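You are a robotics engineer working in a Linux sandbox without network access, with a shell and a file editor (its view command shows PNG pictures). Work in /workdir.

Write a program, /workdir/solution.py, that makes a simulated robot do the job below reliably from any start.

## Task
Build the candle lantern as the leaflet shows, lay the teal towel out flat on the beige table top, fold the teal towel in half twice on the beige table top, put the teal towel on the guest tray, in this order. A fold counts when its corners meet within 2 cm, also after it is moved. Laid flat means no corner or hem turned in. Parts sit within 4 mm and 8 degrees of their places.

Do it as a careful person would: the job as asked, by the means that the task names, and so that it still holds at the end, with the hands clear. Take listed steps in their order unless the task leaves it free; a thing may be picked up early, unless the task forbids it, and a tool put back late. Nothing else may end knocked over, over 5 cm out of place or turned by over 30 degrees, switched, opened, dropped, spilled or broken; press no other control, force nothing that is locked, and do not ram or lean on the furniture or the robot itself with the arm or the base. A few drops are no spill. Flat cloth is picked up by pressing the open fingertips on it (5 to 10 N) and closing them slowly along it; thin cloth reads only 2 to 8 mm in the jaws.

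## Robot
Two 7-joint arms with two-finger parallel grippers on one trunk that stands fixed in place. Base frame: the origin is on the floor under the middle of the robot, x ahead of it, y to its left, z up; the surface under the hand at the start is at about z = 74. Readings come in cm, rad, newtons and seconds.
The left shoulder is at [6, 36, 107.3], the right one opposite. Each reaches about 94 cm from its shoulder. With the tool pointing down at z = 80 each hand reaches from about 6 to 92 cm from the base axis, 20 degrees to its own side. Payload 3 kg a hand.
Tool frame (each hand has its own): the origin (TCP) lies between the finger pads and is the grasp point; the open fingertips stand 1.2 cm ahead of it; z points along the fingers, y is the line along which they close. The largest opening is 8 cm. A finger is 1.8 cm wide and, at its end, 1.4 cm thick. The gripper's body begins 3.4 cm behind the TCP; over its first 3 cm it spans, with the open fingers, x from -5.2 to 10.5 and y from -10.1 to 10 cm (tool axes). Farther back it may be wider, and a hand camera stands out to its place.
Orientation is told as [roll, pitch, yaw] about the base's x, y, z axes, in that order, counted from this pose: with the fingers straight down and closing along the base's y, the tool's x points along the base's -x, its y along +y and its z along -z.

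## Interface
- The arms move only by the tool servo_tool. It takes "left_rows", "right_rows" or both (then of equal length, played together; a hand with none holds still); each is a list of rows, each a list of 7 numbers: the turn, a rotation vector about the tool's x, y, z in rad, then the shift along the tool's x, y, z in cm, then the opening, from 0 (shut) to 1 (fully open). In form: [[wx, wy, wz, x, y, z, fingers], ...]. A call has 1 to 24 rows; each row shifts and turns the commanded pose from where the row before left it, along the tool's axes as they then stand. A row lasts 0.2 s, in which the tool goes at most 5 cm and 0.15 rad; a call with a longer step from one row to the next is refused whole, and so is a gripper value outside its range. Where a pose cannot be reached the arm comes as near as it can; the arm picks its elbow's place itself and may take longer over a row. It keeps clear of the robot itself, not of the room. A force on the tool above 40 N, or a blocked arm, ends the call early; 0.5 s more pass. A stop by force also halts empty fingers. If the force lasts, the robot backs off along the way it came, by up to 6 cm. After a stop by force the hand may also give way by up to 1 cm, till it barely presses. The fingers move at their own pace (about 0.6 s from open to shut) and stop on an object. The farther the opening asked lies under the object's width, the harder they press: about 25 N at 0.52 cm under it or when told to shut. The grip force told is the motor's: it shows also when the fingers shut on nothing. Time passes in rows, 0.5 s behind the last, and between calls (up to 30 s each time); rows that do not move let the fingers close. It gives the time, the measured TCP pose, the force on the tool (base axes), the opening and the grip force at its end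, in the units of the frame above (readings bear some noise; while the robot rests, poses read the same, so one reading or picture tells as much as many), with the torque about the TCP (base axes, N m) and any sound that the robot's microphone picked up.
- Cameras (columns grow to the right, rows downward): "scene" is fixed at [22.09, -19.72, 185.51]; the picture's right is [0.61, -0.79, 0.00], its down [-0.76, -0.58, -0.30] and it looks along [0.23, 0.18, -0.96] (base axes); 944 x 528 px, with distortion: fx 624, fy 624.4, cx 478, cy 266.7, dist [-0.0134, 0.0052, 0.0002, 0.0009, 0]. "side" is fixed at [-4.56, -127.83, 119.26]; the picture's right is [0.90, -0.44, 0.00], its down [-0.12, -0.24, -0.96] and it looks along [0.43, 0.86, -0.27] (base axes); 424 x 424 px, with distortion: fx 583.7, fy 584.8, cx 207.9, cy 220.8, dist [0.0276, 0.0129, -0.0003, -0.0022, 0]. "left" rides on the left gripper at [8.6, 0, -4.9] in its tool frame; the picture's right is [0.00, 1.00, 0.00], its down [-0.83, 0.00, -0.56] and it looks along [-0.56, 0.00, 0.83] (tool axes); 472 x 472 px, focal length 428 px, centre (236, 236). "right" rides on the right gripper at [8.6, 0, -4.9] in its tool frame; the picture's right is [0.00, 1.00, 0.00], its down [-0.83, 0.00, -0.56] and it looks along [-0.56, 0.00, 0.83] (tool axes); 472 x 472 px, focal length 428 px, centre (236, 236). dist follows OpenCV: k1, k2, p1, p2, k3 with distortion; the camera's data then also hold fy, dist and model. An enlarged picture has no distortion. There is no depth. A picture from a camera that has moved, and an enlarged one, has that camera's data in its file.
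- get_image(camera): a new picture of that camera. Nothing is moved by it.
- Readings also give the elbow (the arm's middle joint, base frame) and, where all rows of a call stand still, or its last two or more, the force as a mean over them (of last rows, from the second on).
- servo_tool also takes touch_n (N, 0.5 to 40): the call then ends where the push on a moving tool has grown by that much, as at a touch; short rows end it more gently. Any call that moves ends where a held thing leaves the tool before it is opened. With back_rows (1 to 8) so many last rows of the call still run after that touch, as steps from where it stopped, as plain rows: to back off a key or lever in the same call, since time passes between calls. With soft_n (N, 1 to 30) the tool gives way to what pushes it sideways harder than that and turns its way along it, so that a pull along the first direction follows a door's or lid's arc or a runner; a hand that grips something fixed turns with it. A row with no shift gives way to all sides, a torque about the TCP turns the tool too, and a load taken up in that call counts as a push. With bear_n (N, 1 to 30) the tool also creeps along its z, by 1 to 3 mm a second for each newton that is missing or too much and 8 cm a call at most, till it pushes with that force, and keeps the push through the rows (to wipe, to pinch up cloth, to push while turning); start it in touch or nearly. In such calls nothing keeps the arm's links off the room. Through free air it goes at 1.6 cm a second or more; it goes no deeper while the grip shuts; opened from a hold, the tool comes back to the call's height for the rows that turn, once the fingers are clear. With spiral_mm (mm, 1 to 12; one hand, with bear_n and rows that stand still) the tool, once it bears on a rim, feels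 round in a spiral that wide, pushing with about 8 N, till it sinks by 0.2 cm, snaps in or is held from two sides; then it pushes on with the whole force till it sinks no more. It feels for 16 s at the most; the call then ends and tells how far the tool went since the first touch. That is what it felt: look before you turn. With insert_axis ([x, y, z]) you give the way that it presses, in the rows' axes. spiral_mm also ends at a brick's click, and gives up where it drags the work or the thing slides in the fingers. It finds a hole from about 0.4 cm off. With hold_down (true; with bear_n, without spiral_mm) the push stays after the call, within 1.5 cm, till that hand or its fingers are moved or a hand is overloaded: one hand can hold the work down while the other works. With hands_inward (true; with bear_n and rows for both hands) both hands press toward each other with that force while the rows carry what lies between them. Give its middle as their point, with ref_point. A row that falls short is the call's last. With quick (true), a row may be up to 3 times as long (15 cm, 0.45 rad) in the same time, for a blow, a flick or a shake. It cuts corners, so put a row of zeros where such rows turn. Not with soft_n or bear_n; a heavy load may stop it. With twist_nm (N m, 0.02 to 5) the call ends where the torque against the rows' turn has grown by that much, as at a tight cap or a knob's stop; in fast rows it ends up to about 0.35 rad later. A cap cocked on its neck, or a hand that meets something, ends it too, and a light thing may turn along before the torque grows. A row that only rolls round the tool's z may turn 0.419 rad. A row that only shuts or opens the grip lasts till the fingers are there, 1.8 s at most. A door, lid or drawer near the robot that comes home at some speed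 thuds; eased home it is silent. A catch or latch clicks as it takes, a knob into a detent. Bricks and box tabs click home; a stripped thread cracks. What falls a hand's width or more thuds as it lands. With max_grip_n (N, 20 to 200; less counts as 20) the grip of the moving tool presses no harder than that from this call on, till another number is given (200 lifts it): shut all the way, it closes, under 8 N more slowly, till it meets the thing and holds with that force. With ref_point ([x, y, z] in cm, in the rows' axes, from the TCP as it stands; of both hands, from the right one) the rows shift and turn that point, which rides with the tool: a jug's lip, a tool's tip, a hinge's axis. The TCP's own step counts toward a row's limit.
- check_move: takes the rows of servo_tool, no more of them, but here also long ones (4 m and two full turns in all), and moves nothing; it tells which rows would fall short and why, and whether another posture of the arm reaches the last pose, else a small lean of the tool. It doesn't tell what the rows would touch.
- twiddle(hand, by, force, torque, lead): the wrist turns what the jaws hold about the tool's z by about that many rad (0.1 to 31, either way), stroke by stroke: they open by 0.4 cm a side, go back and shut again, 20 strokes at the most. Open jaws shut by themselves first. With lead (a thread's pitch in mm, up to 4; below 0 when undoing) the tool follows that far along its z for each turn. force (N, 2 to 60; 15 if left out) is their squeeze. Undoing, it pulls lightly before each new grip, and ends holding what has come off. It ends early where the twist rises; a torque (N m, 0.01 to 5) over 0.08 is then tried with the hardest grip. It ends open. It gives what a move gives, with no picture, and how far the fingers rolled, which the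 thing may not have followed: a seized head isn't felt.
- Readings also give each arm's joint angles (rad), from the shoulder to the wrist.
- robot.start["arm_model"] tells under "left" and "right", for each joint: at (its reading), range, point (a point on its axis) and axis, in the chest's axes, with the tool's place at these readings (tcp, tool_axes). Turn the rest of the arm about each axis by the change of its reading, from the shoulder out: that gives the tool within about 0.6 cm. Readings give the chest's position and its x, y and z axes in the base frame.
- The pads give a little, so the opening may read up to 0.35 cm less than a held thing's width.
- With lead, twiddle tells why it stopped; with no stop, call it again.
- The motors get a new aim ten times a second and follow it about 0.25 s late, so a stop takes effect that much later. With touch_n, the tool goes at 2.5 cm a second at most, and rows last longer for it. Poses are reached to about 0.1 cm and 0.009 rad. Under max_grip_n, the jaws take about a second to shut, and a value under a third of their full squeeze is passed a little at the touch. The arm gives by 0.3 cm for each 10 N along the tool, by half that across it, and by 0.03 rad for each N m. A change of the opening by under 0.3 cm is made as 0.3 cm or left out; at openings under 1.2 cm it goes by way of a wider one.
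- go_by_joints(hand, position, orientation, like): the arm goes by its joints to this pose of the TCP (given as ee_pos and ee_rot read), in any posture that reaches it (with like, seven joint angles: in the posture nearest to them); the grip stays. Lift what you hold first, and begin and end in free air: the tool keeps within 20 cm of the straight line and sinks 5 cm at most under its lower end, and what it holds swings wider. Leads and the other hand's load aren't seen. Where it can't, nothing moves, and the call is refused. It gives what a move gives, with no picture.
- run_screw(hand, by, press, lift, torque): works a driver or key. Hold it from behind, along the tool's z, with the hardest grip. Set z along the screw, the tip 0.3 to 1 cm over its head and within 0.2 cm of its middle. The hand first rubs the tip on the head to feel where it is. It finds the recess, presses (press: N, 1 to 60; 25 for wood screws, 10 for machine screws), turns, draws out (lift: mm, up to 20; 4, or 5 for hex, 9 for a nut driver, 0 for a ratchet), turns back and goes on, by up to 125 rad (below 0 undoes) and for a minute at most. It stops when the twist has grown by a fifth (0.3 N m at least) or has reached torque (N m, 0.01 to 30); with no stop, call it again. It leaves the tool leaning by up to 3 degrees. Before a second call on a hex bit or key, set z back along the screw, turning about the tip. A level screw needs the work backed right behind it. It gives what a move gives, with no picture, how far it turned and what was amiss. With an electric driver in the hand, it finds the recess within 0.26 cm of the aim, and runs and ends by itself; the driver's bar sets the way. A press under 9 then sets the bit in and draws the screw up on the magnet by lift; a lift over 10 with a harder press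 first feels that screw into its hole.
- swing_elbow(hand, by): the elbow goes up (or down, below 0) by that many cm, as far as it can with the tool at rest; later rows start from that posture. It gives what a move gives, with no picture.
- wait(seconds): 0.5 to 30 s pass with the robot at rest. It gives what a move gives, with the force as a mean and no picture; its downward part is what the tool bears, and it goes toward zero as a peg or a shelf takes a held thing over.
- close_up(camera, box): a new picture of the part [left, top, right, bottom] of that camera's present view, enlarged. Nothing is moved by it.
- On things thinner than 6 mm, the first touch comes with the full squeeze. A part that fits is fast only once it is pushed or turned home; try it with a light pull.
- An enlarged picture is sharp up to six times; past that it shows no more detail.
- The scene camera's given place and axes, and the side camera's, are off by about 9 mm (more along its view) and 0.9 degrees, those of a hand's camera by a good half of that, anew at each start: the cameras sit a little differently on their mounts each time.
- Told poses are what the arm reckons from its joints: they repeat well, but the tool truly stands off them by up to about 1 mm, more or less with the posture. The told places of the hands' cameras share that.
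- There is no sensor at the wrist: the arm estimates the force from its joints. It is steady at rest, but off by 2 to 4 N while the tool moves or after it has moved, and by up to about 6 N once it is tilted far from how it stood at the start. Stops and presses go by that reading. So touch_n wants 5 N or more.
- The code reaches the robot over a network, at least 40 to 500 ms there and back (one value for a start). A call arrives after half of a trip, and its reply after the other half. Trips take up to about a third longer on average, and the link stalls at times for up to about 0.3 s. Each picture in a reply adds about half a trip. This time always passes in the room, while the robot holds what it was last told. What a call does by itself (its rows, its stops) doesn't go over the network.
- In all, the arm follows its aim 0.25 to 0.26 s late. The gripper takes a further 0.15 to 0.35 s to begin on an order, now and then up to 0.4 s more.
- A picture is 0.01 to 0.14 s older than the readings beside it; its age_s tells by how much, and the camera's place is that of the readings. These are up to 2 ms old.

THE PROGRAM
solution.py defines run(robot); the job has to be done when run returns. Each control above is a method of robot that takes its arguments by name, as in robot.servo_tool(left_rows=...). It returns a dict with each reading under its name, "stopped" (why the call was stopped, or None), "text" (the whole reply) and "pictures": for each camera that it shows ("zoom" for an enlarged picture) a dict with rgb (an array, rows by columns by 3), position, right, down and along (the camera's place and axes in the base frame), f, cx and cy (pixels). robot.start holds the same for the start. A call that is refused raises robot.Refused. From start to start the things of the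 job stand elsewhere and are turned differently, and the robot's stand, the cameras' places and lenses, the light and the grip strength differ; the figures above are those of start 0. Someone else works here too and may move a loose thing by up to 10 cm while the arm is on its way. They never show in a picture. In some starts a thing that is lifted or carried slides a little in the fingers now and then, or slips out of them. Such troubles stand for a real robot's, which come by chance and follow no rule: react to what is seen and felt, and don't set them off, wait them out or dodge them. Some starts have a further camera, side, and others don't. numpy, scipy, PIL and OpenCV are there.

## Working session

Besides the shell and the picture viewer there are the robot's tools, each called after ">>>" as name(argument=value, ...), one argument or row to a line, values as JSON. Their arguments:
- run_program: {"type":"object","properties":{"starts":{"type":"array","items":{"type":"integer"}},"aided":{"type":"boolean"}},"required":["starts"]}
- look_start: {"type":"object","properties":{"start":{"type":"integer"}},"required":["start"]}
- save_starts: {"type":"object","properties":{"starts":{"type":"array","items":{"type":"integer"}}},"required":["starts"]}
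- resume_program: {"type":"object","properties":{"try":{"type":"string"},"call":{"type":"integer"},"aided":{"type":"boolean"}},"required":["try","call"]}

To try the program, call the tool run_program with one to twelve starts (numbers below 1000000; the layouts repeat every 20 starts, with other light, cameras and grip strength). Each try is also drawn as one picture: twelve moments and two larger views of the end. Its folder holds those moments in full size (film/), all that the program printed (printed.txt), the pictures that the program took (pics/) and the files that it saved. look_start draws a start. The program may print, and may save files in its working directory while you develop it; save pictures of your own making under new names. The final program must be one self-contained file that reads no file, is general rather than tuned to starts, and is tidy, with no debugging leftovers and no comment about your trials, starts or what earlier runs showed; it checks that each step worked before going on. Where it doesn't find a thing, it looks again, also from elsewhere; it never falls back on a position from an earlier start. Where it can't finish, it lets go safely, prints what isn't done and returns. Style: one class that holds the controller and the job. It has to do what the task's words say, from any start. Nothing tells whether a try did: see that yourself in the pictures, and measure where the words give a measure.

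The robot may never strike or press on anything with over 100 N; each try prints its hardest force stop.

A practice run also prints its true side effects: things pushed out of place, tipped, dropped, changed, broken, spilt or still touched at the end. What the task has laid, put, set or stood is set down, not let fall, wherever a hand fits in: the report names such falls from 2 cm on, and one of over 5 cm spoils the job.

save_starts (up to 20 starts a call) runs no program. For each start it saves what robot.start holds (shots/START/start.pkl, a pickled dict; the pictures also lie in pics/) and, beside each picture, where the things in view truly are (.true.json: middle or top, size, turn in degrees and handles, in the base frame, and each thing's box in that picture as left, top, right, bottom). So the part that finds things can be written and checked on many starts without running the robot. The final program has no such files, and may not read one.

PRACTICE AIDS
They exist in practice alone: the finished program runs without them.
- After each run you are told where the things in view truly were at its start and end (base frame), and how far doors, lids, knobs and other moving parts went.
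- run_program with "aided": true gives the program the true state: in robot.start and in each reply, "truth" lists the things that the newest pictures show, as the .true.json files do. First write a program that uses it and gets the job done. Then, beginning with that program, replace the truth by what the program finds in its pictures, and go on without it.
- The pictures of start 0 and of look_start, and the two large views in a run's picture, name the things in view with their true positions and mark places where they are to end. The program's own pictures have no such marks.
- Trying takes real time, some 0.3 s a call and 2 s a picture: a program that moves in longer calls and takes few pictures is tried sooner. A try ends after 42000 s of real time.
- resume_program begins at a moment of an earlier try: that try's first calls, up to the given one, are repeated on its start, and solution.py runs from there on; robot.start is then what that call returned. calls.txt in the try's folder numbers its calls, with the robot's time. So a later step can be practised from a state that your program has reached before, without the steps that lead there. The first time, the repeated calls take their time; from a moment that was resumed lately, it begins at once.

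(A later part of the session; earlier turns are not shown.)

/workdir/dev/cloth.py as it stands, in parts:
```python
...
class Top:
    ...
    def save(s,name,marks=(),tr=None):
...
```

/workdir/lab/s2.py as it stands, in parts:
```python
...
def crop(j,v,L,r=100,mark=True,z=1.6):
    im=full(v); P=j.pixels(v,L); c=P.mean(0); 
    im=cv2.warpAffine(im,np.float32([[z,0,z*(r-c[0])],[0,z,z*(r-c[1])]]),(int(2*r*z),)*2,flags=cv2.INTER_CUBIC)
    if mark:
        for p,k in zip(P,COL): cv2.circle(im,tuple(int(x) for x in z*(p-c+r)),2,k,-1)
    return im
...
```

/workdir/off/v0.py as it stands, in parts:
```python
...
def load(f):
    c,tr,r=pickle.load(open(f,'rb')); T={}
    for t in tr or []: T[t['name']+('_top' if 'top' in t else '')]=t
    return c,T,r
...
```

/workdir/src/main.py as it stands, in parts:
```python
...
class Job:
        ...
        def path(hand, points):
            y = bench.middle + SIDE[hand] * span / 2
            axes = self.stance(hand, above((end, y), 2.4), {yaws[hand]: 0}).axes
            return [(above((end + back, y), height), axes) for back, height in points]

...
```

View /workdir/v/a.png

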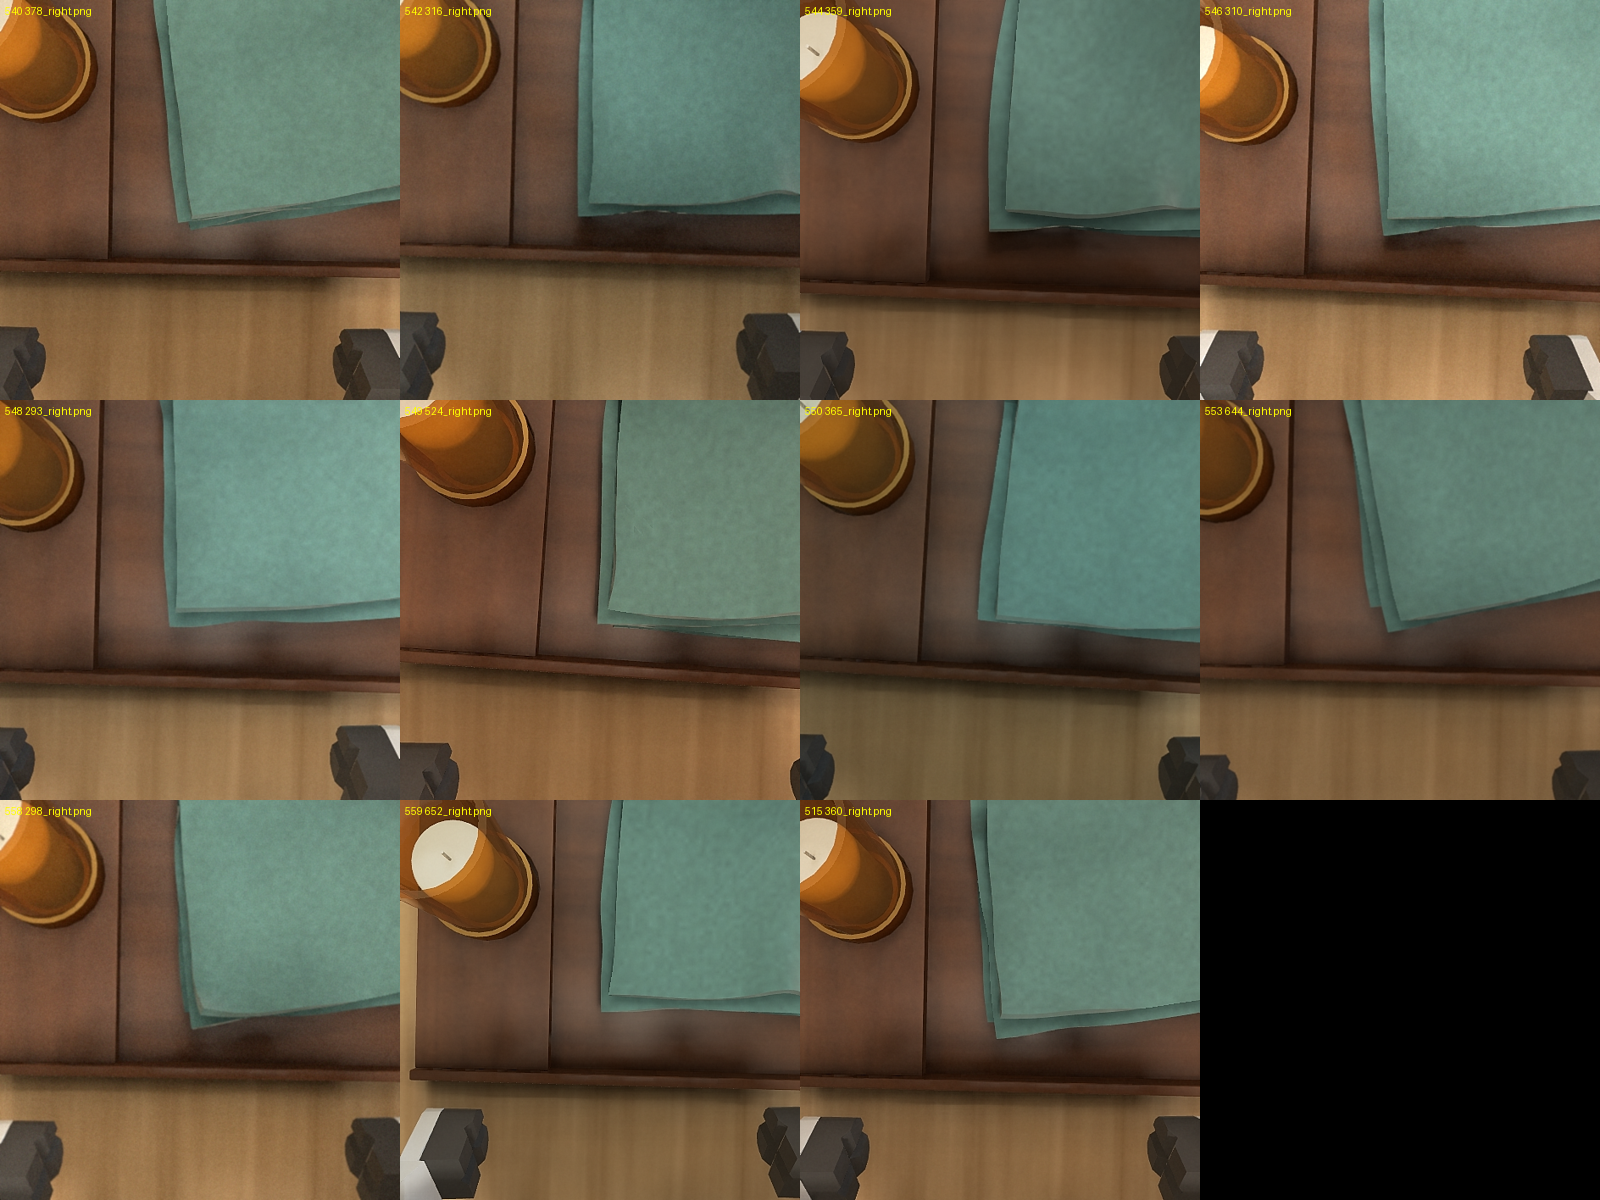

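```bash
cd /workdir; ls runs/049_start*/ | head -30; sed -n 80,140p dev/spy.py; cat dev/runner.py; cat dev/b8.py | head -80
```

```text
runs/049_start400/:
arm.txt
calls.txt
film
film.png
log.txt
p001_find_tray_r.pkl
p002_survey_l.pkl
p003_part_views_l.pkl
p004_part_views_l.pkl
p005_part_views_l.pkl
p006_part_views_l.pkl
p007_survey_r.pkl
p008_survey_r.pkl
p009_survey_r.pkl
p010_survey_r.pkl
p011_survey_r.pkl
p012_survey_r.pkl
p013_find_tray_r.pkl
p014_survey_l.pkl
p015_survey_l.pkl
p016_survey_l.pkl
p017_survey_l.pkl
p018_look_at_towel_r.pkl
p019_sight_ring_l.pkl
p020_pick_l.pkl
p021_sight_ring_r.pkl
p022_pick_r.pkl
p023_pick_r.pkl
p024_sight_ring_r.pkl
    if self.state['left_elbow'][1]>(self.wall or 60)-9: print('   ELBOW',self.state['left_elbow'])
    return r
Job.move=_move
_LAY={61.33:0,64.05:1,62.8:2,56.39:3,51.23:4,55.45:5,56.58:6,61.77:7,47.97:8,50.57:9,60.44:10,56.5:11,63.5:12,52.71:13,64.25:14,55.01:15,53.52:16,52.31:17,56.28:18,60.8:19}
def _layout(j): return _LAY.get(j.robot.start['left_ee_pos'][0],-1)
def _job(j): j.run()
def run(robot):
    out=_sys.stdout; _sys.stdout=open('log.txt','w'); spy=_Spy(robot); j=spy.job=Job(spy); t0=_time.time()
    try: _job(j)
    except Exception: _tb.print_exc(file=_sys.stdout)
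    print('END',j.state['t'],'real',int(_time.time()-t0)); _sys.stdout.close(); _sys.stdout=out
def run(robot):
    import io,sys,traceback
    out=sys.stdout; sys.stdout=open('log.txt','w')
    try: job(robot)
    except Exception: traceback.print_exc(file=sys.stdout)
    sys.stdout.close(); sys.stdout=out
import random as _rnd
_REAL=7000; _CAP=2400
_R=_rnd.Random()
_TAIL=[(5, 7.5, 0.7),(2, 4.6, 0.35), (0, 3, 0.2)]
_V={0:(24.3,[(26,23.3,1.2),(15,19.9,1.2),(10,13.3,1.0)],4.8),
    1:(23.4,[(26,22.6,1.2),(15,21.0,1.2),(10,13.3,1.0)],4.8),
    2:(22.9,[(26,21.7,1.2),(15,19.3,1.2),(10,13.3,1.0)],4.8),
    3:(23.0,[(26,21.0,1.2),(14,16.5,1.2),(9,12.0,1.0)],4.8),
    4:(23.3,[(24,21.5,1.2),(14,18.0,1.2),(10,13.3,1.0)],8.0),
    5:(23.4,[(26,22.2,1.2),(15,20.0,1.2),(10,13.3,1.0)],2.2)}
def _first_fold(self, towel):
    K=_K(self); o=np.argsort(K[:,1]); b=sorted(o[:2],key=lambda i:K[i,0]); t=sorted(o[2:],key=lambda i:K[i,0]); _O[:]=[b[0],t[0],t[1],b[1]]
    _rec(self,'flat')
    outward, reach, twist = -across(self.leftward(towel)), TOWEL.width / 2 - 3.2, -0.035
    x, y = self.folding_place()
    spots = {hand: self.crossing(towel, outward, SIDE[hand] * reach).mean(0) - (0, 0.15) for hand in HANDS}
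    lean = max((0.05, 0.15, 0.25), key=lambda pitch: pitch - sum(
        self.strain("left", above(xy, 2), attitude(0, pitch, 0.2)) for xy in (spots["left"], (x + reach, y))))
    roll = max((0.1, 0.2, 0.33), key=lambda roll: roll - self.strain(
        "left", above((x + reach, y + 2), 4.6), attitude(0, lean, roll)))
    pitches, rolls = {"left": lean, "right": lean - 0.35}, {"left": -roll, "right": -0.38}
    grips = {hand: (spots[hand], attitude(heading(outward) + twist, pitches[hand])) for hand in HANDS}
    def paths(points):
        return {hand: [(above((x + SIDE[hand] * reach, y + back), height),
                        tilted(attitude(twist, pitches[hand]), vec(0, 1), np.clip(rolls[hand], -most, most)))
                       for back, height, most in points] for hand in HANDS}
    self.travel({hand: (above(xy, 18) + (0, 6 * SIDE[hand], 0), axes, 6.0) for hand, (xy, axes) in grips.items()})
    if self.pinch(grips, 6.0, start=2.0):
        raise RuntimeError("the towel's midline could not be pinched")
    order=list(_V); _R.shuffle(order); back=towel.box.middle[1] - y
    for i,v in enumerate(order):
        top,head,speed=_V[v]
        self.move(paths([(back, 12, 0), (back + 2, 25, 0.5), (30, 24.3, 1.2), (30, top, 1.2)]), 3)
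        self.note(self.robot.wait(seconds=1.5)); H=_L(self)
        self.check_hold(HANDS)
        self.move(paths(head+_TAIL), speed, **({'quick':True} if speed>5 else {}))
        _rec(self,'lay',var=v,i=i,H=H.round(2).tolist(),top0=top,y=float(y)); back=8
    self.release(HANDS)
    self.rise(HANDS, 8)
    _rec(self,'half')
Job.first_fold=_first_fold; _wrap('first_fold')
def _job(j):
    j.build_lantern()
    for _ in range(int(os.environ.get('CYCLES',12))):
        towel=j.flatten()
        try: j.first_fold(towel)
        except RuntimeError as e: print('Setback:',e); j.let_go()
```

```bash
cd /workdir; cat tools/tg8.py; cat tools/mock.py; d=$(ls -d runs/049_start* | head -1); ls $d | head -20; grep -n "second_fold\|tug\|look_at_corners\|put_on_tray\|square_up" $d/log.txt | cut -c1-260 | head -30
```

```text
import sys,glob,json,numpy as np
def D(L): L=np.array(L)[:,:2]; return max(np.linalg.norm(a-b) for a in L for b in L)
def D3(L): L=np.array(L); return max(np.linalg.norm(a-b) for a in L for b in L)
np.set_printoptions(precision=2,suppress=True,linewidth=200)
P={}; T={}
for run in sys.argv[1:]:
  for d in sorted(glob.glob(f'runs/{run}_start*')):
    fin=[]; n=0; sp=0; seq=''
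    for l in open(d+'/log.txt'):
        if l.startswith('Setback'): fin.append('['+l.strip()[9:40]+']')
        if not l.startswith('DATA'): continue
        r=json.loads(l[5:]); L=np.array(r['K'])[r['O']]; tag=r['tag']
        if tag=='flat': seq=''
        if tag=='meas': sp=r['spread']
        if tag in('pat','tug'):
            A=np.array(r['A']); u=np.array(r['u']); W=np.array([u,[u[1],-u[0]]])
            a=(A[1:,:2]-A[0,:2])@W.T; b=(L[1:,:2]-L[0,:2])@W.T
            row=[D(A),D(L),*(b-a)[2],*(b-a)[1],*(b-a)[0],A[3,2]-A[2,2],L[3,2]-L[2,2],*((L[0]-A[0])[:2]@W.T)]
            if tag=='pat': P.setdefault(r['kind'],[]).append(row); seq+=r['kind']
            else:
                seq+='t' if r['floor'] else '_'
                if 0.15<r['g']<0.48: T.setdefault((r['skim'],r.get('lift')),[]).append(row)
        if tag=='done': fin.append(f"{D(L):.2f}/{D3(L):.1f}(s{sp} {seq})")
    print(d[-3:],' '.join(fin))
print('Dbefore Dafter dL4 dL3 dL2 dzb dza dL1')
for k in sorted(P): R=np.array(P[k]); print(k,len(R),R.mean(0),'\n   sd',R.std(0))
for k in sorted(T): R=np.array(T[k]); print(k,len(R),R.mean(0),'\n   sd',R.std(0))
# crude kinematic stand-in with a painter's renderer, to catch crashes before a real run
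import pickle,json,glob,sys,runpy,os,numpy as np,cv2,math
from scipy.spatial.transform import Rotation as Rot
R0=np.diag([-1.,1.,-1.]); A=lambda *a:np.array(a,float)
class Refused(Exception): pass
PP={'brass candle cup':(2.9,2.2,(150,100,20)),'votive candle':(1.85,5.2,(215,205,180)),'amber glass chimney':(2.6,8.4,(170,90,30))}
class M:
    Refused=Refused
    def __init__(s,i):
        s.start=pickle.load(open(f'/workdir/shots/{i}/start.pkl','rb')); s.r={k:v for k,v in s.start.items() if k!='pictures'}
        T={t['name']+('_top' if 'top' in t else ''):t for f in glob.glob(f'/workdir/shots/{i}/pics/*.true.json') for t in json.load(open(f))['things']}
        s.cx,s.cy=T['beige table top_top']['top'][:2]; s.leaf=T['leaflet']; s.p={n:A(*T[n]['centre'][:2],74) for n in PP}; s.h={}; s.cloth=set()
        c=A(*T['teal towel']['centre'][:2]); s.tw=c+A((-9,-9),(-3,0),(-11,10),(0,6),(9,10),(8,-10)); s.stage=int(sys.argv[2]) if len(sys.argv)>2 else 0
        s.fail=set(map(int,sys.argv[3:])); s.ng=0
    def pose(s,h): return np.array(s.r[h+'_ee_pos']),Rot.from_euler('xyz',s.r[h+'_ee_rot']).as_matrix()@R0
    def servo_tool(s,**k):
        rel=None; s.r['stopped']=None
        for h in('left','right'):
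            p,R=s.pose(h); rows=k.get(h+'_rows') or []; assert len(rows)<=24; json.dumps(k)
            for w in rows:
                q=3 if k.get("quick") else 1; assert np.linalg.norm(w[:3])<=0.15*q and np.linalg.norm(w[3:6])<=5*q and 0<=w[6]<=1,w
                p=p+R@w[3:6]; R=R@Rot.from_rotvec(w[:3]).as_matrix(); g=w[6]*8
                if h in s.h:
                    n,o=s.h[h]; fl=74+(0 if p[1]>s.cy-22 else {2.9:.6,1.85:1,2.6:.95}[PP[n][0]]); p[2]=max(p[2],fl-o[2]); s.p[n]=p+o
                    if g>2*PP[n][0]: del s.h[h]
                    else: g=2*PP[n][0]
                elif h in s.cloth:
                    if g>2: s.cloth.discard(h); rel=p
                    else: g=1.6
                elif g==0 and s.r[h+'_finger_gap']>0:
                    s.ng+=1; n=min(PP,key=lambda n:np.linalg.norm(s.p[n][:2]-p[:2]))
                    if s.ng in s.fail: pass
                    elif np.linalg.norm(s.p[n][:2]-p[:2])<1 and 'bear_n' not in k: s.h[h]=(n,s.p[n]-p); g=2*PP[n][0]
                    elif p[2]<79: s.cloth.add(h); g=1.6
                s.r[h+'_finger_gap']=round(g,2)
            s.r[h+'_ee_pos']=[round(float(x),2) for x in p]; s.r[h+'_ee_rot']=list(Rot.from_matrix(R@R0).as_euler('xyz'))
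        if rel is not None and not s.cloth:
            s.stage+=1; x=rel[0]; y=(s.r['left_ee_pos'][1]+s.r['right_ee_pos'][1])/2; B=lambda x,y,a,b:A((x,y),(x+a,y),(x+a,y+b),(x,y+b))
            s.tw=[0,A((x,y-26.7),(x+24.6,y-10.4),(x+17.7,y),(x+24.6,y+10.4),(x,y+26.7)),B(x-4,y-22.3,29.5,44.6),B(x-3.2,y,29.5,22.5),B(x-4,y-11.2,15.5,22.5),B(x-11,rel[1]-5,22.5,15)][min(s.stage,5)]
        s.r['t']+=0.5+0.2*len(k.get('left_rows') or k.get('right_rows')); return dict(s.r)
    def swing_elbow(s,**k): return dict(s.r)
    def wait(s,seconds): return dict(s.r)
    def go_by_joints(s,hand,position,orientation,like=None):
        s.r[hand+"_ee_pos"]=list(position); s.r[hand+"_ee_rot"]=list(orientation); return dict(s.r)
    def get_image(s,camera):
        c=dict(s.start['pictures'][camera])
        if camera not in('left','right'): return {'pictures':{camera:c}}
        p,R=s.pose(camera); c.update(position=p+R@[8.6,0,-4.9],right=R@[0,1,0],down=R@[-.828,0,-.561],along=R@[-.561,0,.828]); im=np.full((472,472,3),(110,100,85),np.uint8)
        def poly(P,col):
            d=(np.array(P,float)-c['position'])@np.array([c['right'],c['down'],c['along']]).T; o=[]
            for a,b in zip(d,np.roll(d,-1,0)):
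                if a[2]>1: o.append(a)
                if (a[2]>1)!=(b[2]>1): o.append(a+(b-a)*(1-a[2])/(b[2]-a[2]))
            if len(o)>2: o=np.array(o); cv2.fillPoly(im,[np.int32(16*(236+427.6*o[:,:2]/o[:,2:]))],col,cv2.LINE_AA,4)
        box=lambda x,y,a,b,z:[(x-a,y-b,z),(x+a,y-b,z),(x+a,y+b,z),(x-a,y+b,z)]; an=np.linspace(0,6.283,48); disc=lambda q,r:q+np.c_[r*np.cos(an),r*np.sin(an),0*an]
        poly(box(s.cx,s.cy,35,65,74),(195,160,112)); a=math.radians(s.leaf['yaw']+90); n=A(math.cos(a),math.sin(a),0); t=A(-n[1],n[0],0); F=A(*s.leaf['centre'][:2],74)-9.65*n; U=14*n+A(0,0,26.5)
        poly([F-21*t,F+21*t,F+21*t+U,F-21*t+U],(200,195,180)); poly(box(s.cx-13,s.cy-34.5,17.5,11,76.2),(95,64,47)); poly(disc(A(s.cx+.5,s.cy-34.5,75.55),2.975),(60,40,30))
        poly(np.c_[s.tw,np.full(len(s.tw),74.4)],(100,130,115))
        if s.stage==1: poly(np.c_[[s.tw[0],s.tw[0]+(.3,0),s.tw[3]+(-.3,-1),s.tw[3]+(-.6,-1)],np.full(4,74.8)],(70,95,85))
        for n,(r,H,col) in PP.items():
            for z in np.linspace(0,H,25): poly(disc(s.p[n]+[0,0,z],r),tuple(int(v*.7) for v in col))
            poly(disc(s.p[n]+[0,0,H],r),col)
            if r>2: poly(disc(s.p[n]+[0,0,H],r-.24),tuple(int(v*.6) for v in col))
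        c['rgb']=im; return {**({'truth':[{'name':'teal towel','own_corners':[[67.6,22.5,74.3],[38.3,22.3,74.3],[38.6,-22.3,74.3],[68.1,-22,74.3]]}]} if os.environ.get('TRUTH') else {}),'pictures':{camera:c},'stopped':None,'text':''}
os.makedirs('/tmp/mock',exist_ok=True); os.chdir('/tmp/mock'); os.system('rm -f p*.pkl')
runpy.run_path(os.environ.get('SOL','/workdir/solution.py'))['run'](M(int(sys.argv[1])))
arm.txt
calls.txt
film
film.png
log.txt
p001_find_tray_r.pkl
p002_survey_l.pkl
p003_part_views_l.pkl
p004_part_views_l.pkl
p005_part_views_l.pkl
p006_part_views_l.pkl
p007_survey_r.pkl
p008_survey_r.pkl
p009_survey_r.pkl
p010_survey_r.pkl
p011_survey_r.pkl
p012_survey_r.pkl
p013_find_tray_r.pkl
p014_survey_l.pkl
p015_survey_l.pkl
```

```bash
cd /workdir; python3 tools/tg8.py 048; cat > tools/zz.py <<'E'
import sys,glob,json,numpy as np
for run in sys.argv[1:]:
  for d in sorted(glob.glob(f'runs/{run}_start*')):
    s=''
    for l in open(d+'/log.txt'):
        if not l.startswith('DATA'): continue
        r=json.loads(l[5:]); L=np.array(r['K'])[r['O']]; tag=r['tag']
        if tag=='flat':
            if s: print(d[-3:],s)
            s=''
        if tag=='meas':
            s+=f" {L[2,2]-L[0,2]:.1f}/{L[3,2]-L[0,2]:.1f}"+('T' if L[0,2]>74.7 else '')
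        if tag=='tug': s+=' t'
        if tag=='pat': s+=' '+r['kind']
    print(d[-3:],s)
E
python3 tools/zz.py 048 046; cat dev/b6.py
```

```text
303 [stopped in row 4 (right hand): ] 1.42/3.1(s1.36 C__A_Ct) [the towel slipped out of the fi] 1.96/2.9(s1.21 C_CtCtC) 1.30/2.9(s1.31 _A__A_BAtt)
304 [the towel does not lie within t] 0.81/2.0(s1.42 _BtA) [the towel's hanging end was not] [stopped in row 3 (left hand): t] [the towel does not lie within t] [stopped in row 9 (right hand): ] [the towel's hanging end was not] [the towel's hanging end was not]
305 [the second fold is askew] 1.43/2.3(s1.5 B_Bt) 1.20/1.7(s1.48 _) [stopped in row 9 (right hand): ]
311 1.40/3.2(s1.52 C_Bt) 1.46/2.5(s1.24 B__B_ABtA) 1.10/2.9(s1.43 __BAtA)
313 [stopped in row 8 (left hand): t] [the chimney is no longer where ] [stopped in row 13 (right hand):] [the towel slipped out of the fi] [the towel slipped out of the fi] 0.98/2.2(s1.2 C_tA)
315 1.33/2.9(s1.43 A_tC) 1.26/3.1(s1.35 C_CAt) [the towel does not lie within t]
317 [something lies where the chimne] [something lies where the chimne] [something lies where the chimne] [stopped in row 15 (left hand): ] [the chimney is no longer where ] 1.58/2.0(s1.14 B__A_BBtB) 1.33/1.9(s1.35 A_CAtC) 1.39/3.1(s1.4 _B_BtB)
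320 [the cup is no longer where it w] 1.79/2.2(s1.07 A__B_tBtA) [the towel lies out of reach] [the towel's hanging end was not] 1.50/3.0(s1.63 __C_Ct) [the towel's hanging end was not] [the first fold is askew]
322 [the chimney is no longer where ] 1.00/3.2(s1.05 _BBtC) [the towel lies out of reach] 1.12/2.1(s1.56 A_BtB) [stopped in row 8 (left hand): t]
326 1.13/1.9(s1.35 _B) [the towel's hanging end was not] [the towel does not lie within t] 0.82/2.0(s1.45 A_B_BCtA) [the towel's hanging end was not]
329 [the towel's corners lie 2.4 cm ] [the towel's hanging end was not] 1.77/2.6(s1.72 B__B___AtBtA) [stopped in row 11 (right hand):] 2.00/2.3(s1.14 C_B_Ct)
332 [stopped in row 8 (right hand): ] 1.71/3.1(s1.61 A_A_BAtt) 1.00/2.1(s1.08 C_AtC) [the towel's corners lie 2.9 cm ] [the towel's hanging end was not] [stopped in row 3 (right hand): ]
Dbefore Dafter dL4 dL3 dL2 dzb dza dL1
A 31 [ 1.91  1.85 -0.05 -0.08 -0.01 -0.03 -0.02 -0.02  1.01  0.86  0.02  0.  ] 
   sd [0.53 0.56 0.09 0.08 0.09 0.06 0.05 0.05 0.6  0.52 0.06 0.04]
B 35 [ 2.02  1.9  -0.14 -0.13 -0.01 -0.03  0.01 -0.01  1.44  1.23 -0.04 -0.03] 
   sd [0.69 0.65 0.13 0.11 0.07 0.07 0.06 0.06 0.88 0.77 0.1  0.08]
C 36 [ 2.12  2.28 -0.55 -0.3  -0.41 -0.03 -0.22  0.02  0.94  1.17 -2.2  -0.89] 
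   sd [0.92 0.94 0.94 0.42 0.72 0.36 0.44 0.16 0.71 0.96 1.13 0.41]
(0, 3.3) 21 [ 2.33  1.98 -0.29 -0.01  0.01  0.08  0.01  0.02  0.9   1.18 -0.56  0.18] 
   sd [0.68 0.59 0.45 0.56 0.12 0.06 0.08 0.05 0.71 0.74 0.31 0.17]
(0, 3.7) 20 [ 2.11  1.7  -0.66  0.01 -0.11  0.1  -0.08  0.07  0.54  0.93 -0.29  0.08] 
   sd [0.58 0.55 0.33 0.51 0.24 0.17 0.09 0.15 0.52 0.71 0.31 0.21]
(0.8, 3.3) 24 [ 2.26  1.84 -0.64  0.02 -0.06  0.03 -0.06  0.01  1.24  1.49 -0.64  0.13] 
   sd [0.58 0.56 0.41 0.28 0.23 0.15 0.09 0.08 0.6  0.64 0.68 0.19]
(0.8, 3.7) 19 [ 2.46  1.77 -1.    0.27  0.01  0.07 -0.08  0.07  1.    1.16 -0.42  0.06] 
   sd [0.9  0.74 0.33 0.43 0.28 0.11 0.16 0.1  0.63 0.6  0.29 0.2 ]
303  2.0/3.1 C 2.7/3.9 t 2.9/4.2 t 2.9/3.2 A 2.9/3.1 t 3.0/3.7 C 2.3/5.6 1.7/2.6 t 2.0/2.7
303  1.6/1.8 C 2.5/2.8 t 2.4/3.6 C 2.1/6.2 1.7/2.7 t 1.7/2.0 C 2.9/2.4 t 1.9/1.9 C 1.5/2.1
303  0.7/1.7 t 0.6/1.7 A 0.6/1.8 t 0.5/2.2 t 0.5/2.8 A 0.5/2.4 t 0.5/2.9 B 0.4/2.6 0.6/2.2 A 0.7/2.2 t 0.7/2.6 t 0.8/2.9
304  1.7/3.0 C 1.6/2.9 t 1.4/3.3 C 2.4/4.0 1.4/3.0 C 1.7/2.8 t 2.3/3.5 C 2.2/3.5
304  1.9/1.8 t 1.6/2.4 B 1.4/1.9 1.6/1.8 t 1.5/2.1 A 1.5/2.0
304  1.2/2.0 t 1.2/1.8 A 1.2/1.7 t 1.1/1.7 1.1/1.8 C 1.9/2.1 t 2.2/2.7 C 1.3/2.3
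305  1.6/3.3 B 1.0/2.9 t 0.9/3.4 B 0.8/3.0
305  1.8/1.8 B 1.7/1.8 t 1.6/1.9 B 1.5/1.9 1.5/1.8 t 1.6/2.2
305  1.0/2.0 t 1.0/1.7 1.0/1.7
305 
311  1.6/3.2 C 1.5/3.3 t 1.7/3.4 B 1.6/3.0 1.6/3.1 t 1.7/3.0
311  1.4/3.0 B 1.3/2.5 t 1.2/3.4 t 1.2/3.5 B 1.2/3.1 t 1.0/1.6 A 1.1/1.6 1.2/1.7 B 1.1/1.7 t 1.3/2.2 A 1.3/2.3
311  1.7/2.8 t 1.5/3.5 t 1.5/3.4 B 1.4/2.9 1.4/3.0 A 1.5/2.9 t 1.5/3.2 A 1.5/2.9
311 
313  1.8/1.8 C 2.8/2.8 t 2.5/3.2 1.6/1.9 t 1.5/2.6 A 1.5/2.0
313  1.4/3.2 t 1.5/1.8 t 1.5/2.4 A 1.4/2.2 t 1.3/1.7 C 2.0/3.5 1.4/1.7 A 1.4/1.7
315  1.7/2.6 A 1.5/2.5 t 1.3/2.6 1.3/2.6 t 1.3/2.7 C 1.7/2.9
315  1.4/2.7 C 1.4/2.8 t 1.3/3.1 C 1.6/3.6 1.3/2.9 A 1.3/2.7 t 1.3/3.1
315  1.4/2.9 B 1.3/2.6 t 1.4/1.9 C 1.3/1.8 1.3/1.8 C 1.3/1.8 t 1.6/2.0 C 1.9/2.6
315  1.1/3.0
317  1.2/1.8 B 1.2/1.8 t 1.1/2.7 t 1.0/2.8 A 1.0/2.2 t 1.0/2.9 B 0.9/2.1 1.0/2.0 B 1.0/2.0 t 0.9/2.1 B 0.9/1.9
317  0.9/1.8 A 0.9/1.8 t 0.8/1.8 C 0.8/1.8 1.0/1.8 A 1.0/1.7 t 1.1/1.8 C 1.1/1.8
317  1.9/3.4 t 1.6/3.1 B 1.6/2.7 t 1.4/3.5 B 1.4/3.0 1.4/3.0 t 1.4/3.1 B 1.4/3.0
317 
320  1.2/3.1 A 1.2/2.8 t 0.0/3.2 t 0.1/3.3 B 0.3/2.9 t 0.1/3.3 0.3/3.0 t 0.4/3.0 B 0.5/2.9 t 0.3/2.0 A 0.4/2.0
320  2.2/2.2 t 2.1/3.1 t 2.1/3.3 C 2.0/3.0 t 2.0/3.2 C 2.0/3.1 1.2/2.2 t 1.3/2.9
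320 
322  1.1/2.9 t 0.9/3.3 B 1.0/3.1 1.1/3.1 B 1.1/3.1 t 1.1/3.1 C 1.2/3.1
322  2.2/1.9 A 2.2/1.9 t 2.1/2.1 B 2.0/2.0 2.0/1.9 t 2.0/2.2 B 1.9/2.0
326  1.4/2.3 t 1.2/2.4 B 1.1/2.0 1.3/1.9
326  1.9/2.3 t 2.0/2.5 A 1.9/2.4 t 1.9/2.5 t 1.8/2.6 1.7/2.6 C 1.7/2.7 t 1.9/2.4 C 2.5/2.9
326  1.5/2.0 A 1.5/2.0 t 1.3/2.2 B 1.3/1.7 t 1.3/1.8 B 1.2/1.8 1.4/1.8 C 1.2/2.0 t 1.4/1.9 A 1.8/2.0
326 
329  1.2/2.7 t 1.3/2.8 t 1.3/2.7 t 1.1/2.8 t 1.1/2.9 A 1.1/2.7 t 1.1/2.7 C 1.8/4.4
329  1.8/2.3 B 1.7/2.2 t 1.6/2.7 t 1.6/2.7 B 1.6/2.4 t 1.6/1.5 t 1.4/1.5 t 1.2/1.6 A 1.2/1.6 1.4/1.6 t 1.5/2.1 B 1.5/1.8 t 1.5/2.2 A 1.4/1.9
329  2.4/2.7 C 2.4/2.9 t 0.6/3.8 B 0.7/3.3 t 0.8/4.4 C -0.4/3.1 0.9/2.1 t 0.9/2.0
332  1.5/2.8 A 1.5/2.4 t 1.5/3.0 A 1.5/2.8 t 1.4/1.8 B 1.4/1.8 1.3/1.7 A 1.4/1.8 t 0.0/3.2 t 0.1/2.8
332  1.7/2.0 C 1.8/2.1 t 1.2/2.0 A 1.2/1.9 1.3/1.8 t 1.3/2.0 C 0.9/2.1
332  2.6/3.3 C 2.4/3.5 t 1.9/2.0 C 2.6/2.7 t 2.6/2.9 t 2.9/4.0 t 1.5/3.6 B 1.4/3.5 t 1.2/3.4 B 1.0/3.2
160  1.6/2.3 t 1.3/1.9 1.3/1.8 t 1.3/2.2 t 1.3/2.3 t 1.3/2.2
162  1.3/2.8 t 1.2/3.3 t 1.2/3.2 t 1.2/3.2 t 1.2/3.2 1.2/3.3 t 1.2/3.1 t 1.2/3.2 t 1.2/2.9 t 1.2/3.1 t 1.2/3.3
166  1.6/2.8 t 1.3/3.0 1.3/2.9 t 1.3/3.2
168  2.0/2.6 t 1.8/3.2 t 1.7/2.5 t 1.7/2.5 1.8/2.5 t 1.8/2.5 t 1.8/2.3
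169  0.9/2.2 t 0.3/1.6 t -0.8/1.6 0.1/1.7 t 0.2/1.4
170  1.7/2.2 t 1.7/2.0 1.7/1.8 t 1.6/2.6 t 1.5/2.2
172  1.1/2.7 t 1.1/2.9 t 1.0/3.0 t 1.0/3.1 t 1.0/3.1 t 1.0/3.4 1.1/3.2 t 1.1/3.3 t 1.1/3.4
175  1.6/2.0
175  2.7/2.3 t 2.1/2.6 t 2.1/2.3 t 2.1/2.4
178  1.6/2.6 t 1.3/3.1 1.3/3.2 t 1.3/3.0
179  1.7/1.8 t 1.5/1.8 t 1.4/1.8 1.6/1.9 t 1.4/1.9 t 1.4/1.9
199  2.0/3.1 t 1.5/3.4 1.5/3.3 t 1.5/3.3 t 1.5/3.2
277  1.9/2.3
277  1.6/2.3
import os, json
_CAP=2200; _REAL=9000; _T0=_time.time()
_O=[0,1,2,3]
_pl=Job.play
def _play(j,*a,**k):
    if _time.time()-_T0>_REAL: raise TimeoutError('real cap')
    return _pl(j,*a,**k)
Job.play=_play
def _K(j): return np.array(j.robot.truth.get('teal towel',{}).get('own_corners',np.zeros((4,3))))-[0,0,74]
def _L(j): return _K(j)[_O]
def _rec(j,tag,**k): print('DATA',json.dumps(dict(tag=tag,t=j.state['t'],v=j.robot.n,K=_K(j).round(2).tolist(),O=[int(o) for o in _O],top=round(j.robot.truth.get('teal towel',{}).get('top_z',74)-74,2),**k)),flush=True)
for _n in('square_up','fallen_spots'): _wrap(_n)
_wrap('fit_fallen',lambda j,s,v,n,*a:_tp(s,n)); _wrap('stand_up',lambda j,s,n,*a:_tp(s,n),True); _wrap('grasp',lambda j,s,h,n,*a:_tp(s,n)+str(j.state[h+'_ee_rot'])+str(j.state[h+'_joint angles']),True)
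def _after(name,fn):
    old=getattr(Job,name)
    def w(j,*a,**k): return fn(j,old,*a,**k)
    setattr(Job,name,w)
def _ff(j,old,towel):
    K=_K(j); o=np.argsort(K[:,1]); b=sorted(o[:2],key=lambda i:K[i,0]); t=sorted(o[2:],key=lambda i:K[i,0]); _O[:]=[b[0],t[0],t[1],b[1]]
    _rec(j,'flat',psi=-.035,near=.38,far=.33)
    try: return old(j,towel)
    finally: _rec(j,'half')
_after('first_fold',_ff)
def _ch(j,old,hands,*a):
    if j.robot.stack[-1:]==['first_fold']: _rec(j,'hang')
    return old(j,hands,*a)
_after('check_hold',_ch)
_B=[0,0]
def _pi(j,old,*a,**k):
    r=old(j,*a,**k); _B[:]=_L(j),j.gap('right'); return r
_after('pinch',_pi)
def _tg(j,old,c,ways,floor):
    A=_L(j); old(j,c,ways,floor)
    _rec(j,'tug',skim=0,g=_B[1],floor=floor,u=ways[0].round(3).tolist(),lag=c.lag.round(2).tolist(),A=A.round(2).tolist(),B=_B[0].round(2).tolist())
_after('tug',_tg)
def _lc(j,old,tip,ways,floor):
    c=old(j,tip,ways,floor); _rec(j,'meas',floor=floor,u=ways[0].round(3).tolist(),tip=tip.round(2).tolist(),outer=c.outer.round(2).tolist(),top4=c.top.round(2).tolist(),spread=round(c.spread,2)); return c
_after('look_at_corners',_lc)
def _job(j):
    j.run(); _rec(j,'done')
```

```bash
cd /workdir; for s in 521 523 525 527 531 532 536; do echo $s $(tail -1 runs/056_start$s/calls.txt) $(ls runs/056_start$s/pics | grep -c side); done; python3 - <<'E'
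from PIL import Image, ImageDraw
import glob,os
ss=[523,527,531,536,534,535]
W=520
im=Image.new('RGB',(3*W,2*W))
for i,s in enumerate(ss):
    fs=sorted(glob.glob(f'runs/056_start{s}/pics/*_right.png'),key=lambda f:int(os.path.basename(f).split('_')[0]))
    p=Image.open(fs[-1]).convert('RGB').crop((86,40,386,340)).resize((W,W),Image.LANCZOS)
    ImageDraw.Draw(p).text((5,5),f'{s} {os.path.basename(fs[-1])}',fill=(255,255,0))
    im.paste(p,((i%3)*W,(i//3)*W))
im.save('v/a.png')
E
```

```text
521 368 952.2 s go_by_joints 2
523 264 495.4 s servo_tool 2
525 265 530.2 s go_by_joints 2
527 440 991.6 s go_by_joints 2
531 619 1435.8 s go_by_joints 2
532 301 605.7 s go_by_joints 2
536 294 611.5 s go_by_joints 2
```

View /workdir/v/a.png

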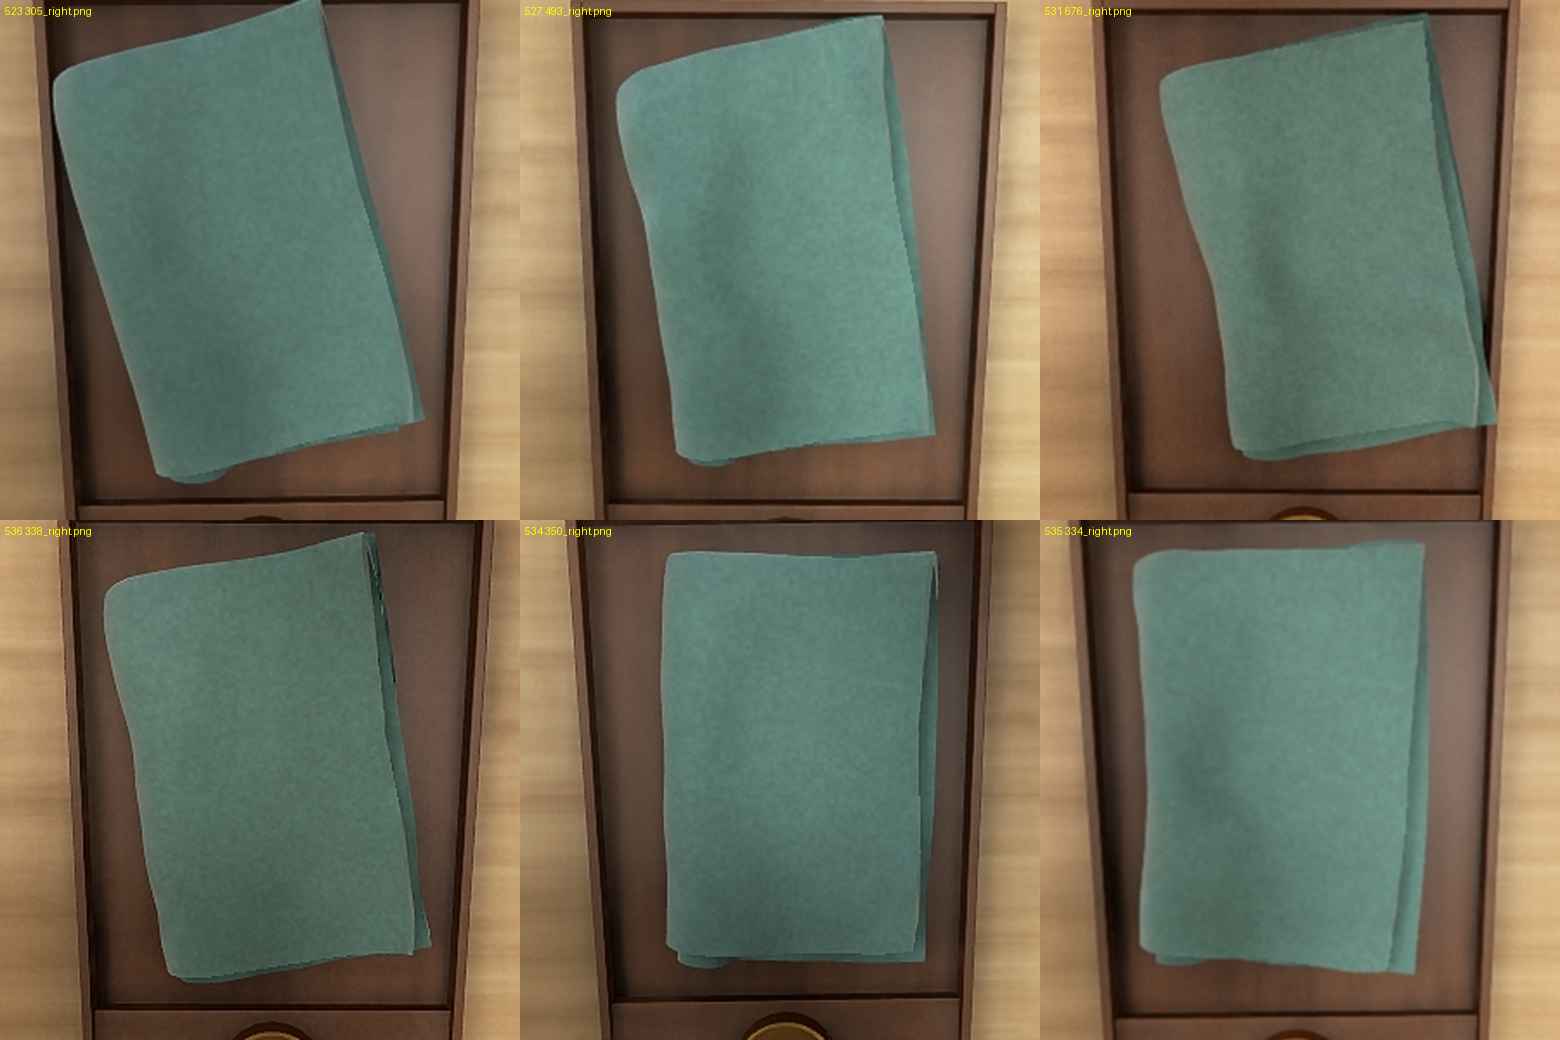

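```bash
cd /workdir; ls runs/056_start523/pics | grep side; ls runs/057_start5*/pics | grep side | sort | uniq -c; python3 - <<'E'
from PIL import Image, ImageDraw
import glob,os
ss=[523,527,531,536,534,535]
W=520
im=Image.new('RGB',(3*W,2*W))
for i,s in enumerate(ss):
    fs=sorted(glob.glob(f'runs/056_start{s}/pics/*_right.png'),key=lambda f:int(os.path.basename(f).split('_')[0]))
    p=Image.open(fs[-2]).convert('RGB').resize((W,W),Image.LANCZOS)
    ImageDraw.Draw(p).text((5,5),f'{s} {os.path.basename(fs[-2])}',fill=(255,255,0))
    im.paste(p,((i%3)*W,(i//3)*W))
im.save('v/a.png')
E
```

```text
000_side.json
000_side.png
     12 000_side.json
     12 000_side.png
```

View /workdir/v/a.png

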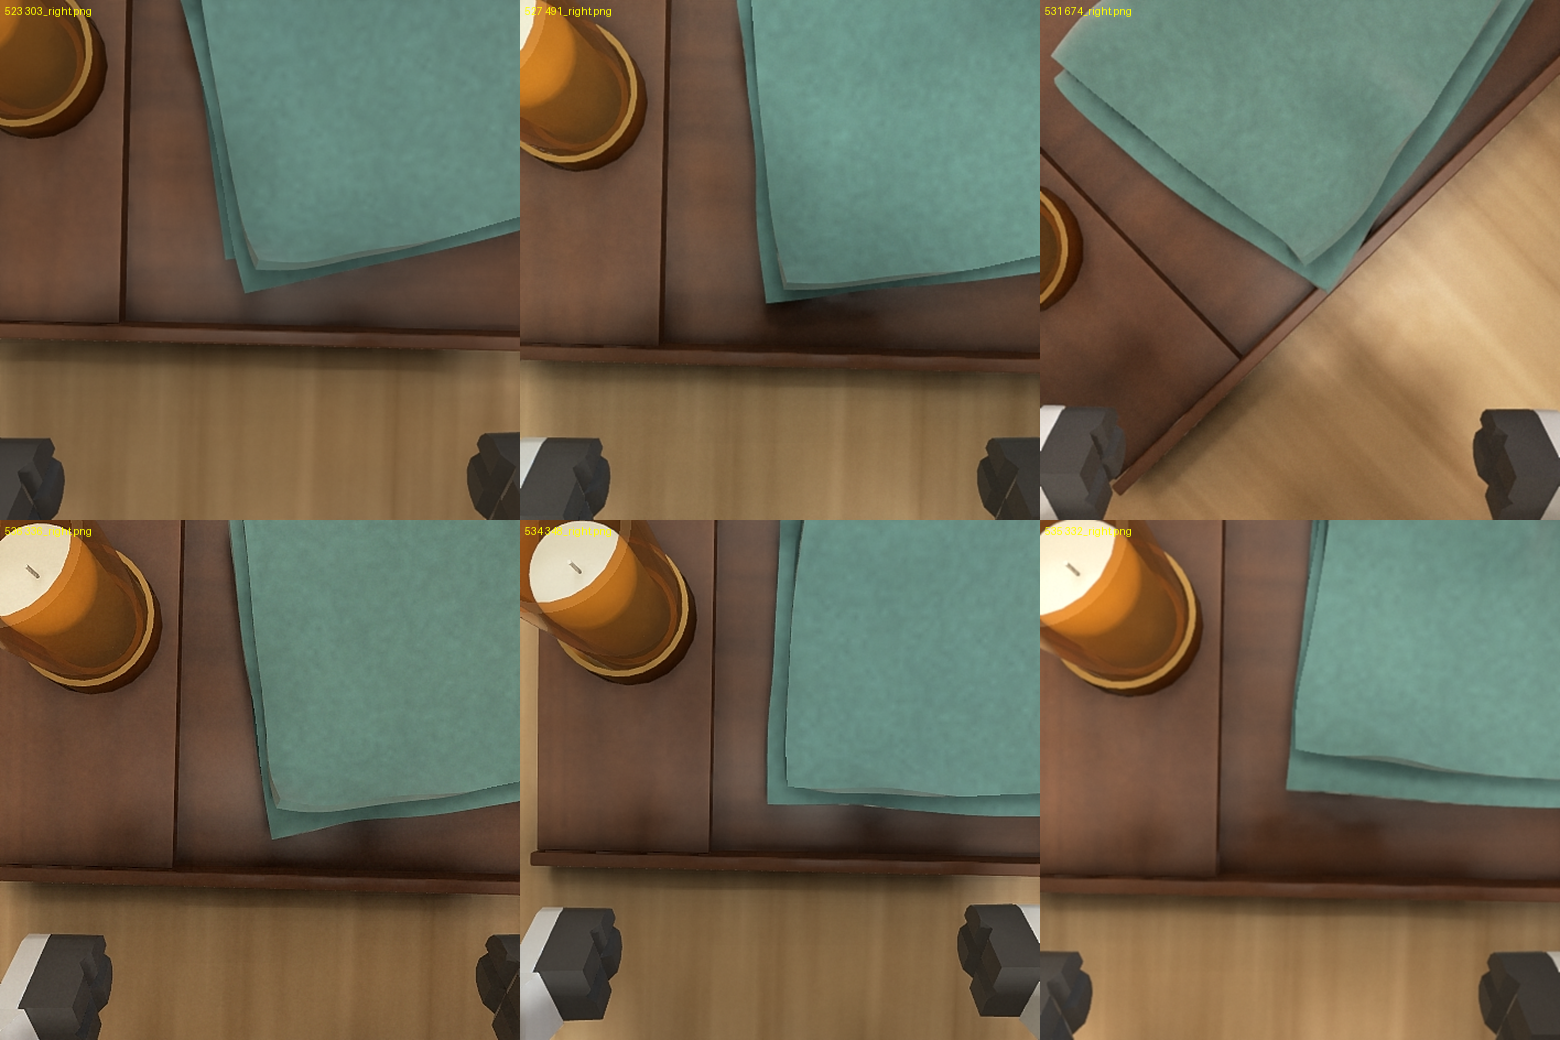

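```bash
cd /workdir; cp solution.py src/final_v13.py; sed -n 1,30p dev/x17.py; cat dev/stamp.py; python3 - <<'E'
import json,glob
T={t['name']+('_top' if 'top' in t else ''):t for f in glob.glob('/workdir/shots/3/pics/*.true.json') for t in json.load(open(f))['things']}
for k,v in T.items(): print(k,{a:b for a,b in v.items() if a!='box'})
E
tail -5 runs/056_start523/calls.txt
```

```text
def _one(j,V):
    K=_K(j)[:,:2]; outward=unit(K[0]+K[3]-K[1]-K[2]); grips,ends={},{}; x,reach=56,TOWEL.width/2-3.2
    for h,pitch in(('left',.25),('right',-.1)):
        grips[h]=K.mean(0)+SIDE[h]*reach*outward+.3*across(outward),attitude(heading(outward)+V.psi,pitch)
        ends[h]=vec(x+SIDE[h]*reach,-5),attitude(V.psi*V.keep,pitch)
    j.travel({h:(above(xy,18)+(0,6*SIDE[h],0),ax,6) for h,(xy,ax) in grips.items()})
    _pinch(j,grips,6,10,1,3.2)
    P=lambda pts:{h:[(above(xy+(0,b),z),_tilt(ax,vec(0,SIDE[h]),r*V.roll[h])) for b,z,r in pts] for h,(xy,ax) in ends.items()}
    j.move(P([(5,12,0),(7,25,.6),(26,24,1)]),3); j.note(j.robot.wait(seconds=1.5)); _T(j,'hang')
    print('   z',_f(j.pose['left'][1][:,2]),_f(j.pose['right'][1][:,2]),j.state['left_joint angles'],j.state['right_joint angles'],j.state['left_elbow'])
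    j.move(P([(23,22.5,1),(15,19.7,1),(10,13.3,1),(5,7.5,.9),(2,4.6,.45),(0,3,.25)]),4.8); _T(j,'laid')
    j.release(HANDS); _T(j,'half')
def _two(j,V):
    K=_K(j)[:,:2]; out=unit(K[3]-K[2]); axis=across(out); grips,hem={},{}
    for h,back in(('left',2.0),('right',18.5)):
        grips[h]=(K[3]-back*axis+(.25-V.m2)*out,attitude(heading(axis)-math.pi/2-SIDE[h]*math.pi/2,-.25)); hem[h]=K[2]-back*axis-.25*out
    j.rise(HANDS,8); j.move({h:[(above(grips[h][0]+SIDE[h]*6*axis,20),grips[h][1])] for h in HANDS})
    _over(j,grips,hem,out,30.0,V.m2,2,Record(grow=V.grow2,up=V.up2),'packet')
def _job(j):
    _setup(j); j.cams=_SIDECAM; _snap(j,'flat'); _T(j,'flat')
    V=Record(psi=-.35,keep=1,roll={'left':.85,'right':.7},m2=4.6,grow2=0,up2=-.2)
    _one(j,V); _two(j,V); _snap(j,'packet','left'); _zoom(j,(48,5))
_STAMP=11798827017
brass candle cup {'name': 'brass candle cup', 'centre': [50.6, 40.7, 75.1], 'size': [5.8, 5.8, 2.2], 'yaw': 177.0, 'tilt': 0, 'foot_top_z': [74.0, 76.2]}
votive candle {'name': 'votive candle', 'centre': [66.5, 25.8, 76.7], 'size': [3.7, 3.7, 5.4], 'yaw': 173.0, 'tilt': 0, 'foot_top_z': [74.0, 79.4]}
amber glass chimney {'name': 'amber glass chimney', 'centre': [48.2, 25.6, 78.2], 'size': [5.2, 5.2, 8.5], 'yaw': -119.0, 'tilt': 0, 'foot_top_z': [74.0, 82.5]}
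teal towel {'name': 'teal towel', 'centre': [63.6, -11.4, 76.0], 'corners': [[51.4, -19.9, 75.1], [70.7, -23.5, 74.3], [70.2, -0.4, 76.7], [59.1, -2.6, 74.5]], 'top_z': 80.2, 'own_corners': [[57.9, -7.9, 74.3], [67.7, 1.0, 74.7], [70.7, -23.5, 74.3], [51.0, -14.4, 74.6]], 'lies_open': 0.28}
beige table top_top {'name': 'beige table top', 'top': [73.4, -9.0, 74.0], 'size': [128.0, 68.0], 'yaw': -90.0}
guest tray_top {'name': 'guest tray', 'top': [56.9, -43.5, 74.6], 'size': [20.6, 26.5], 'yaw': -90.0}
leaflet {'name': 'leaflet', 'centre': [85.2, 2.9, 87.3], 'size': [42.0, 19.3, 26.5], 'yaw': -91.0, 'tilt': 0, 'foot_top_z': [74.0, 100.5]}
guest tray {'name': 'guest tray', 'centre': [60.4, -43.5, 75.1], 'size': [22.0, 35.0, 2.2], 'yaw': -90.0, 'tilt': 0, 'foot_top_z': [74.0, 76.2]}
260 490.2 s servo_tool
261 490.3 s get_image
262 493.9 s servo_tool
263 494.0 s get_image
264 495.4 s servo_tool
```

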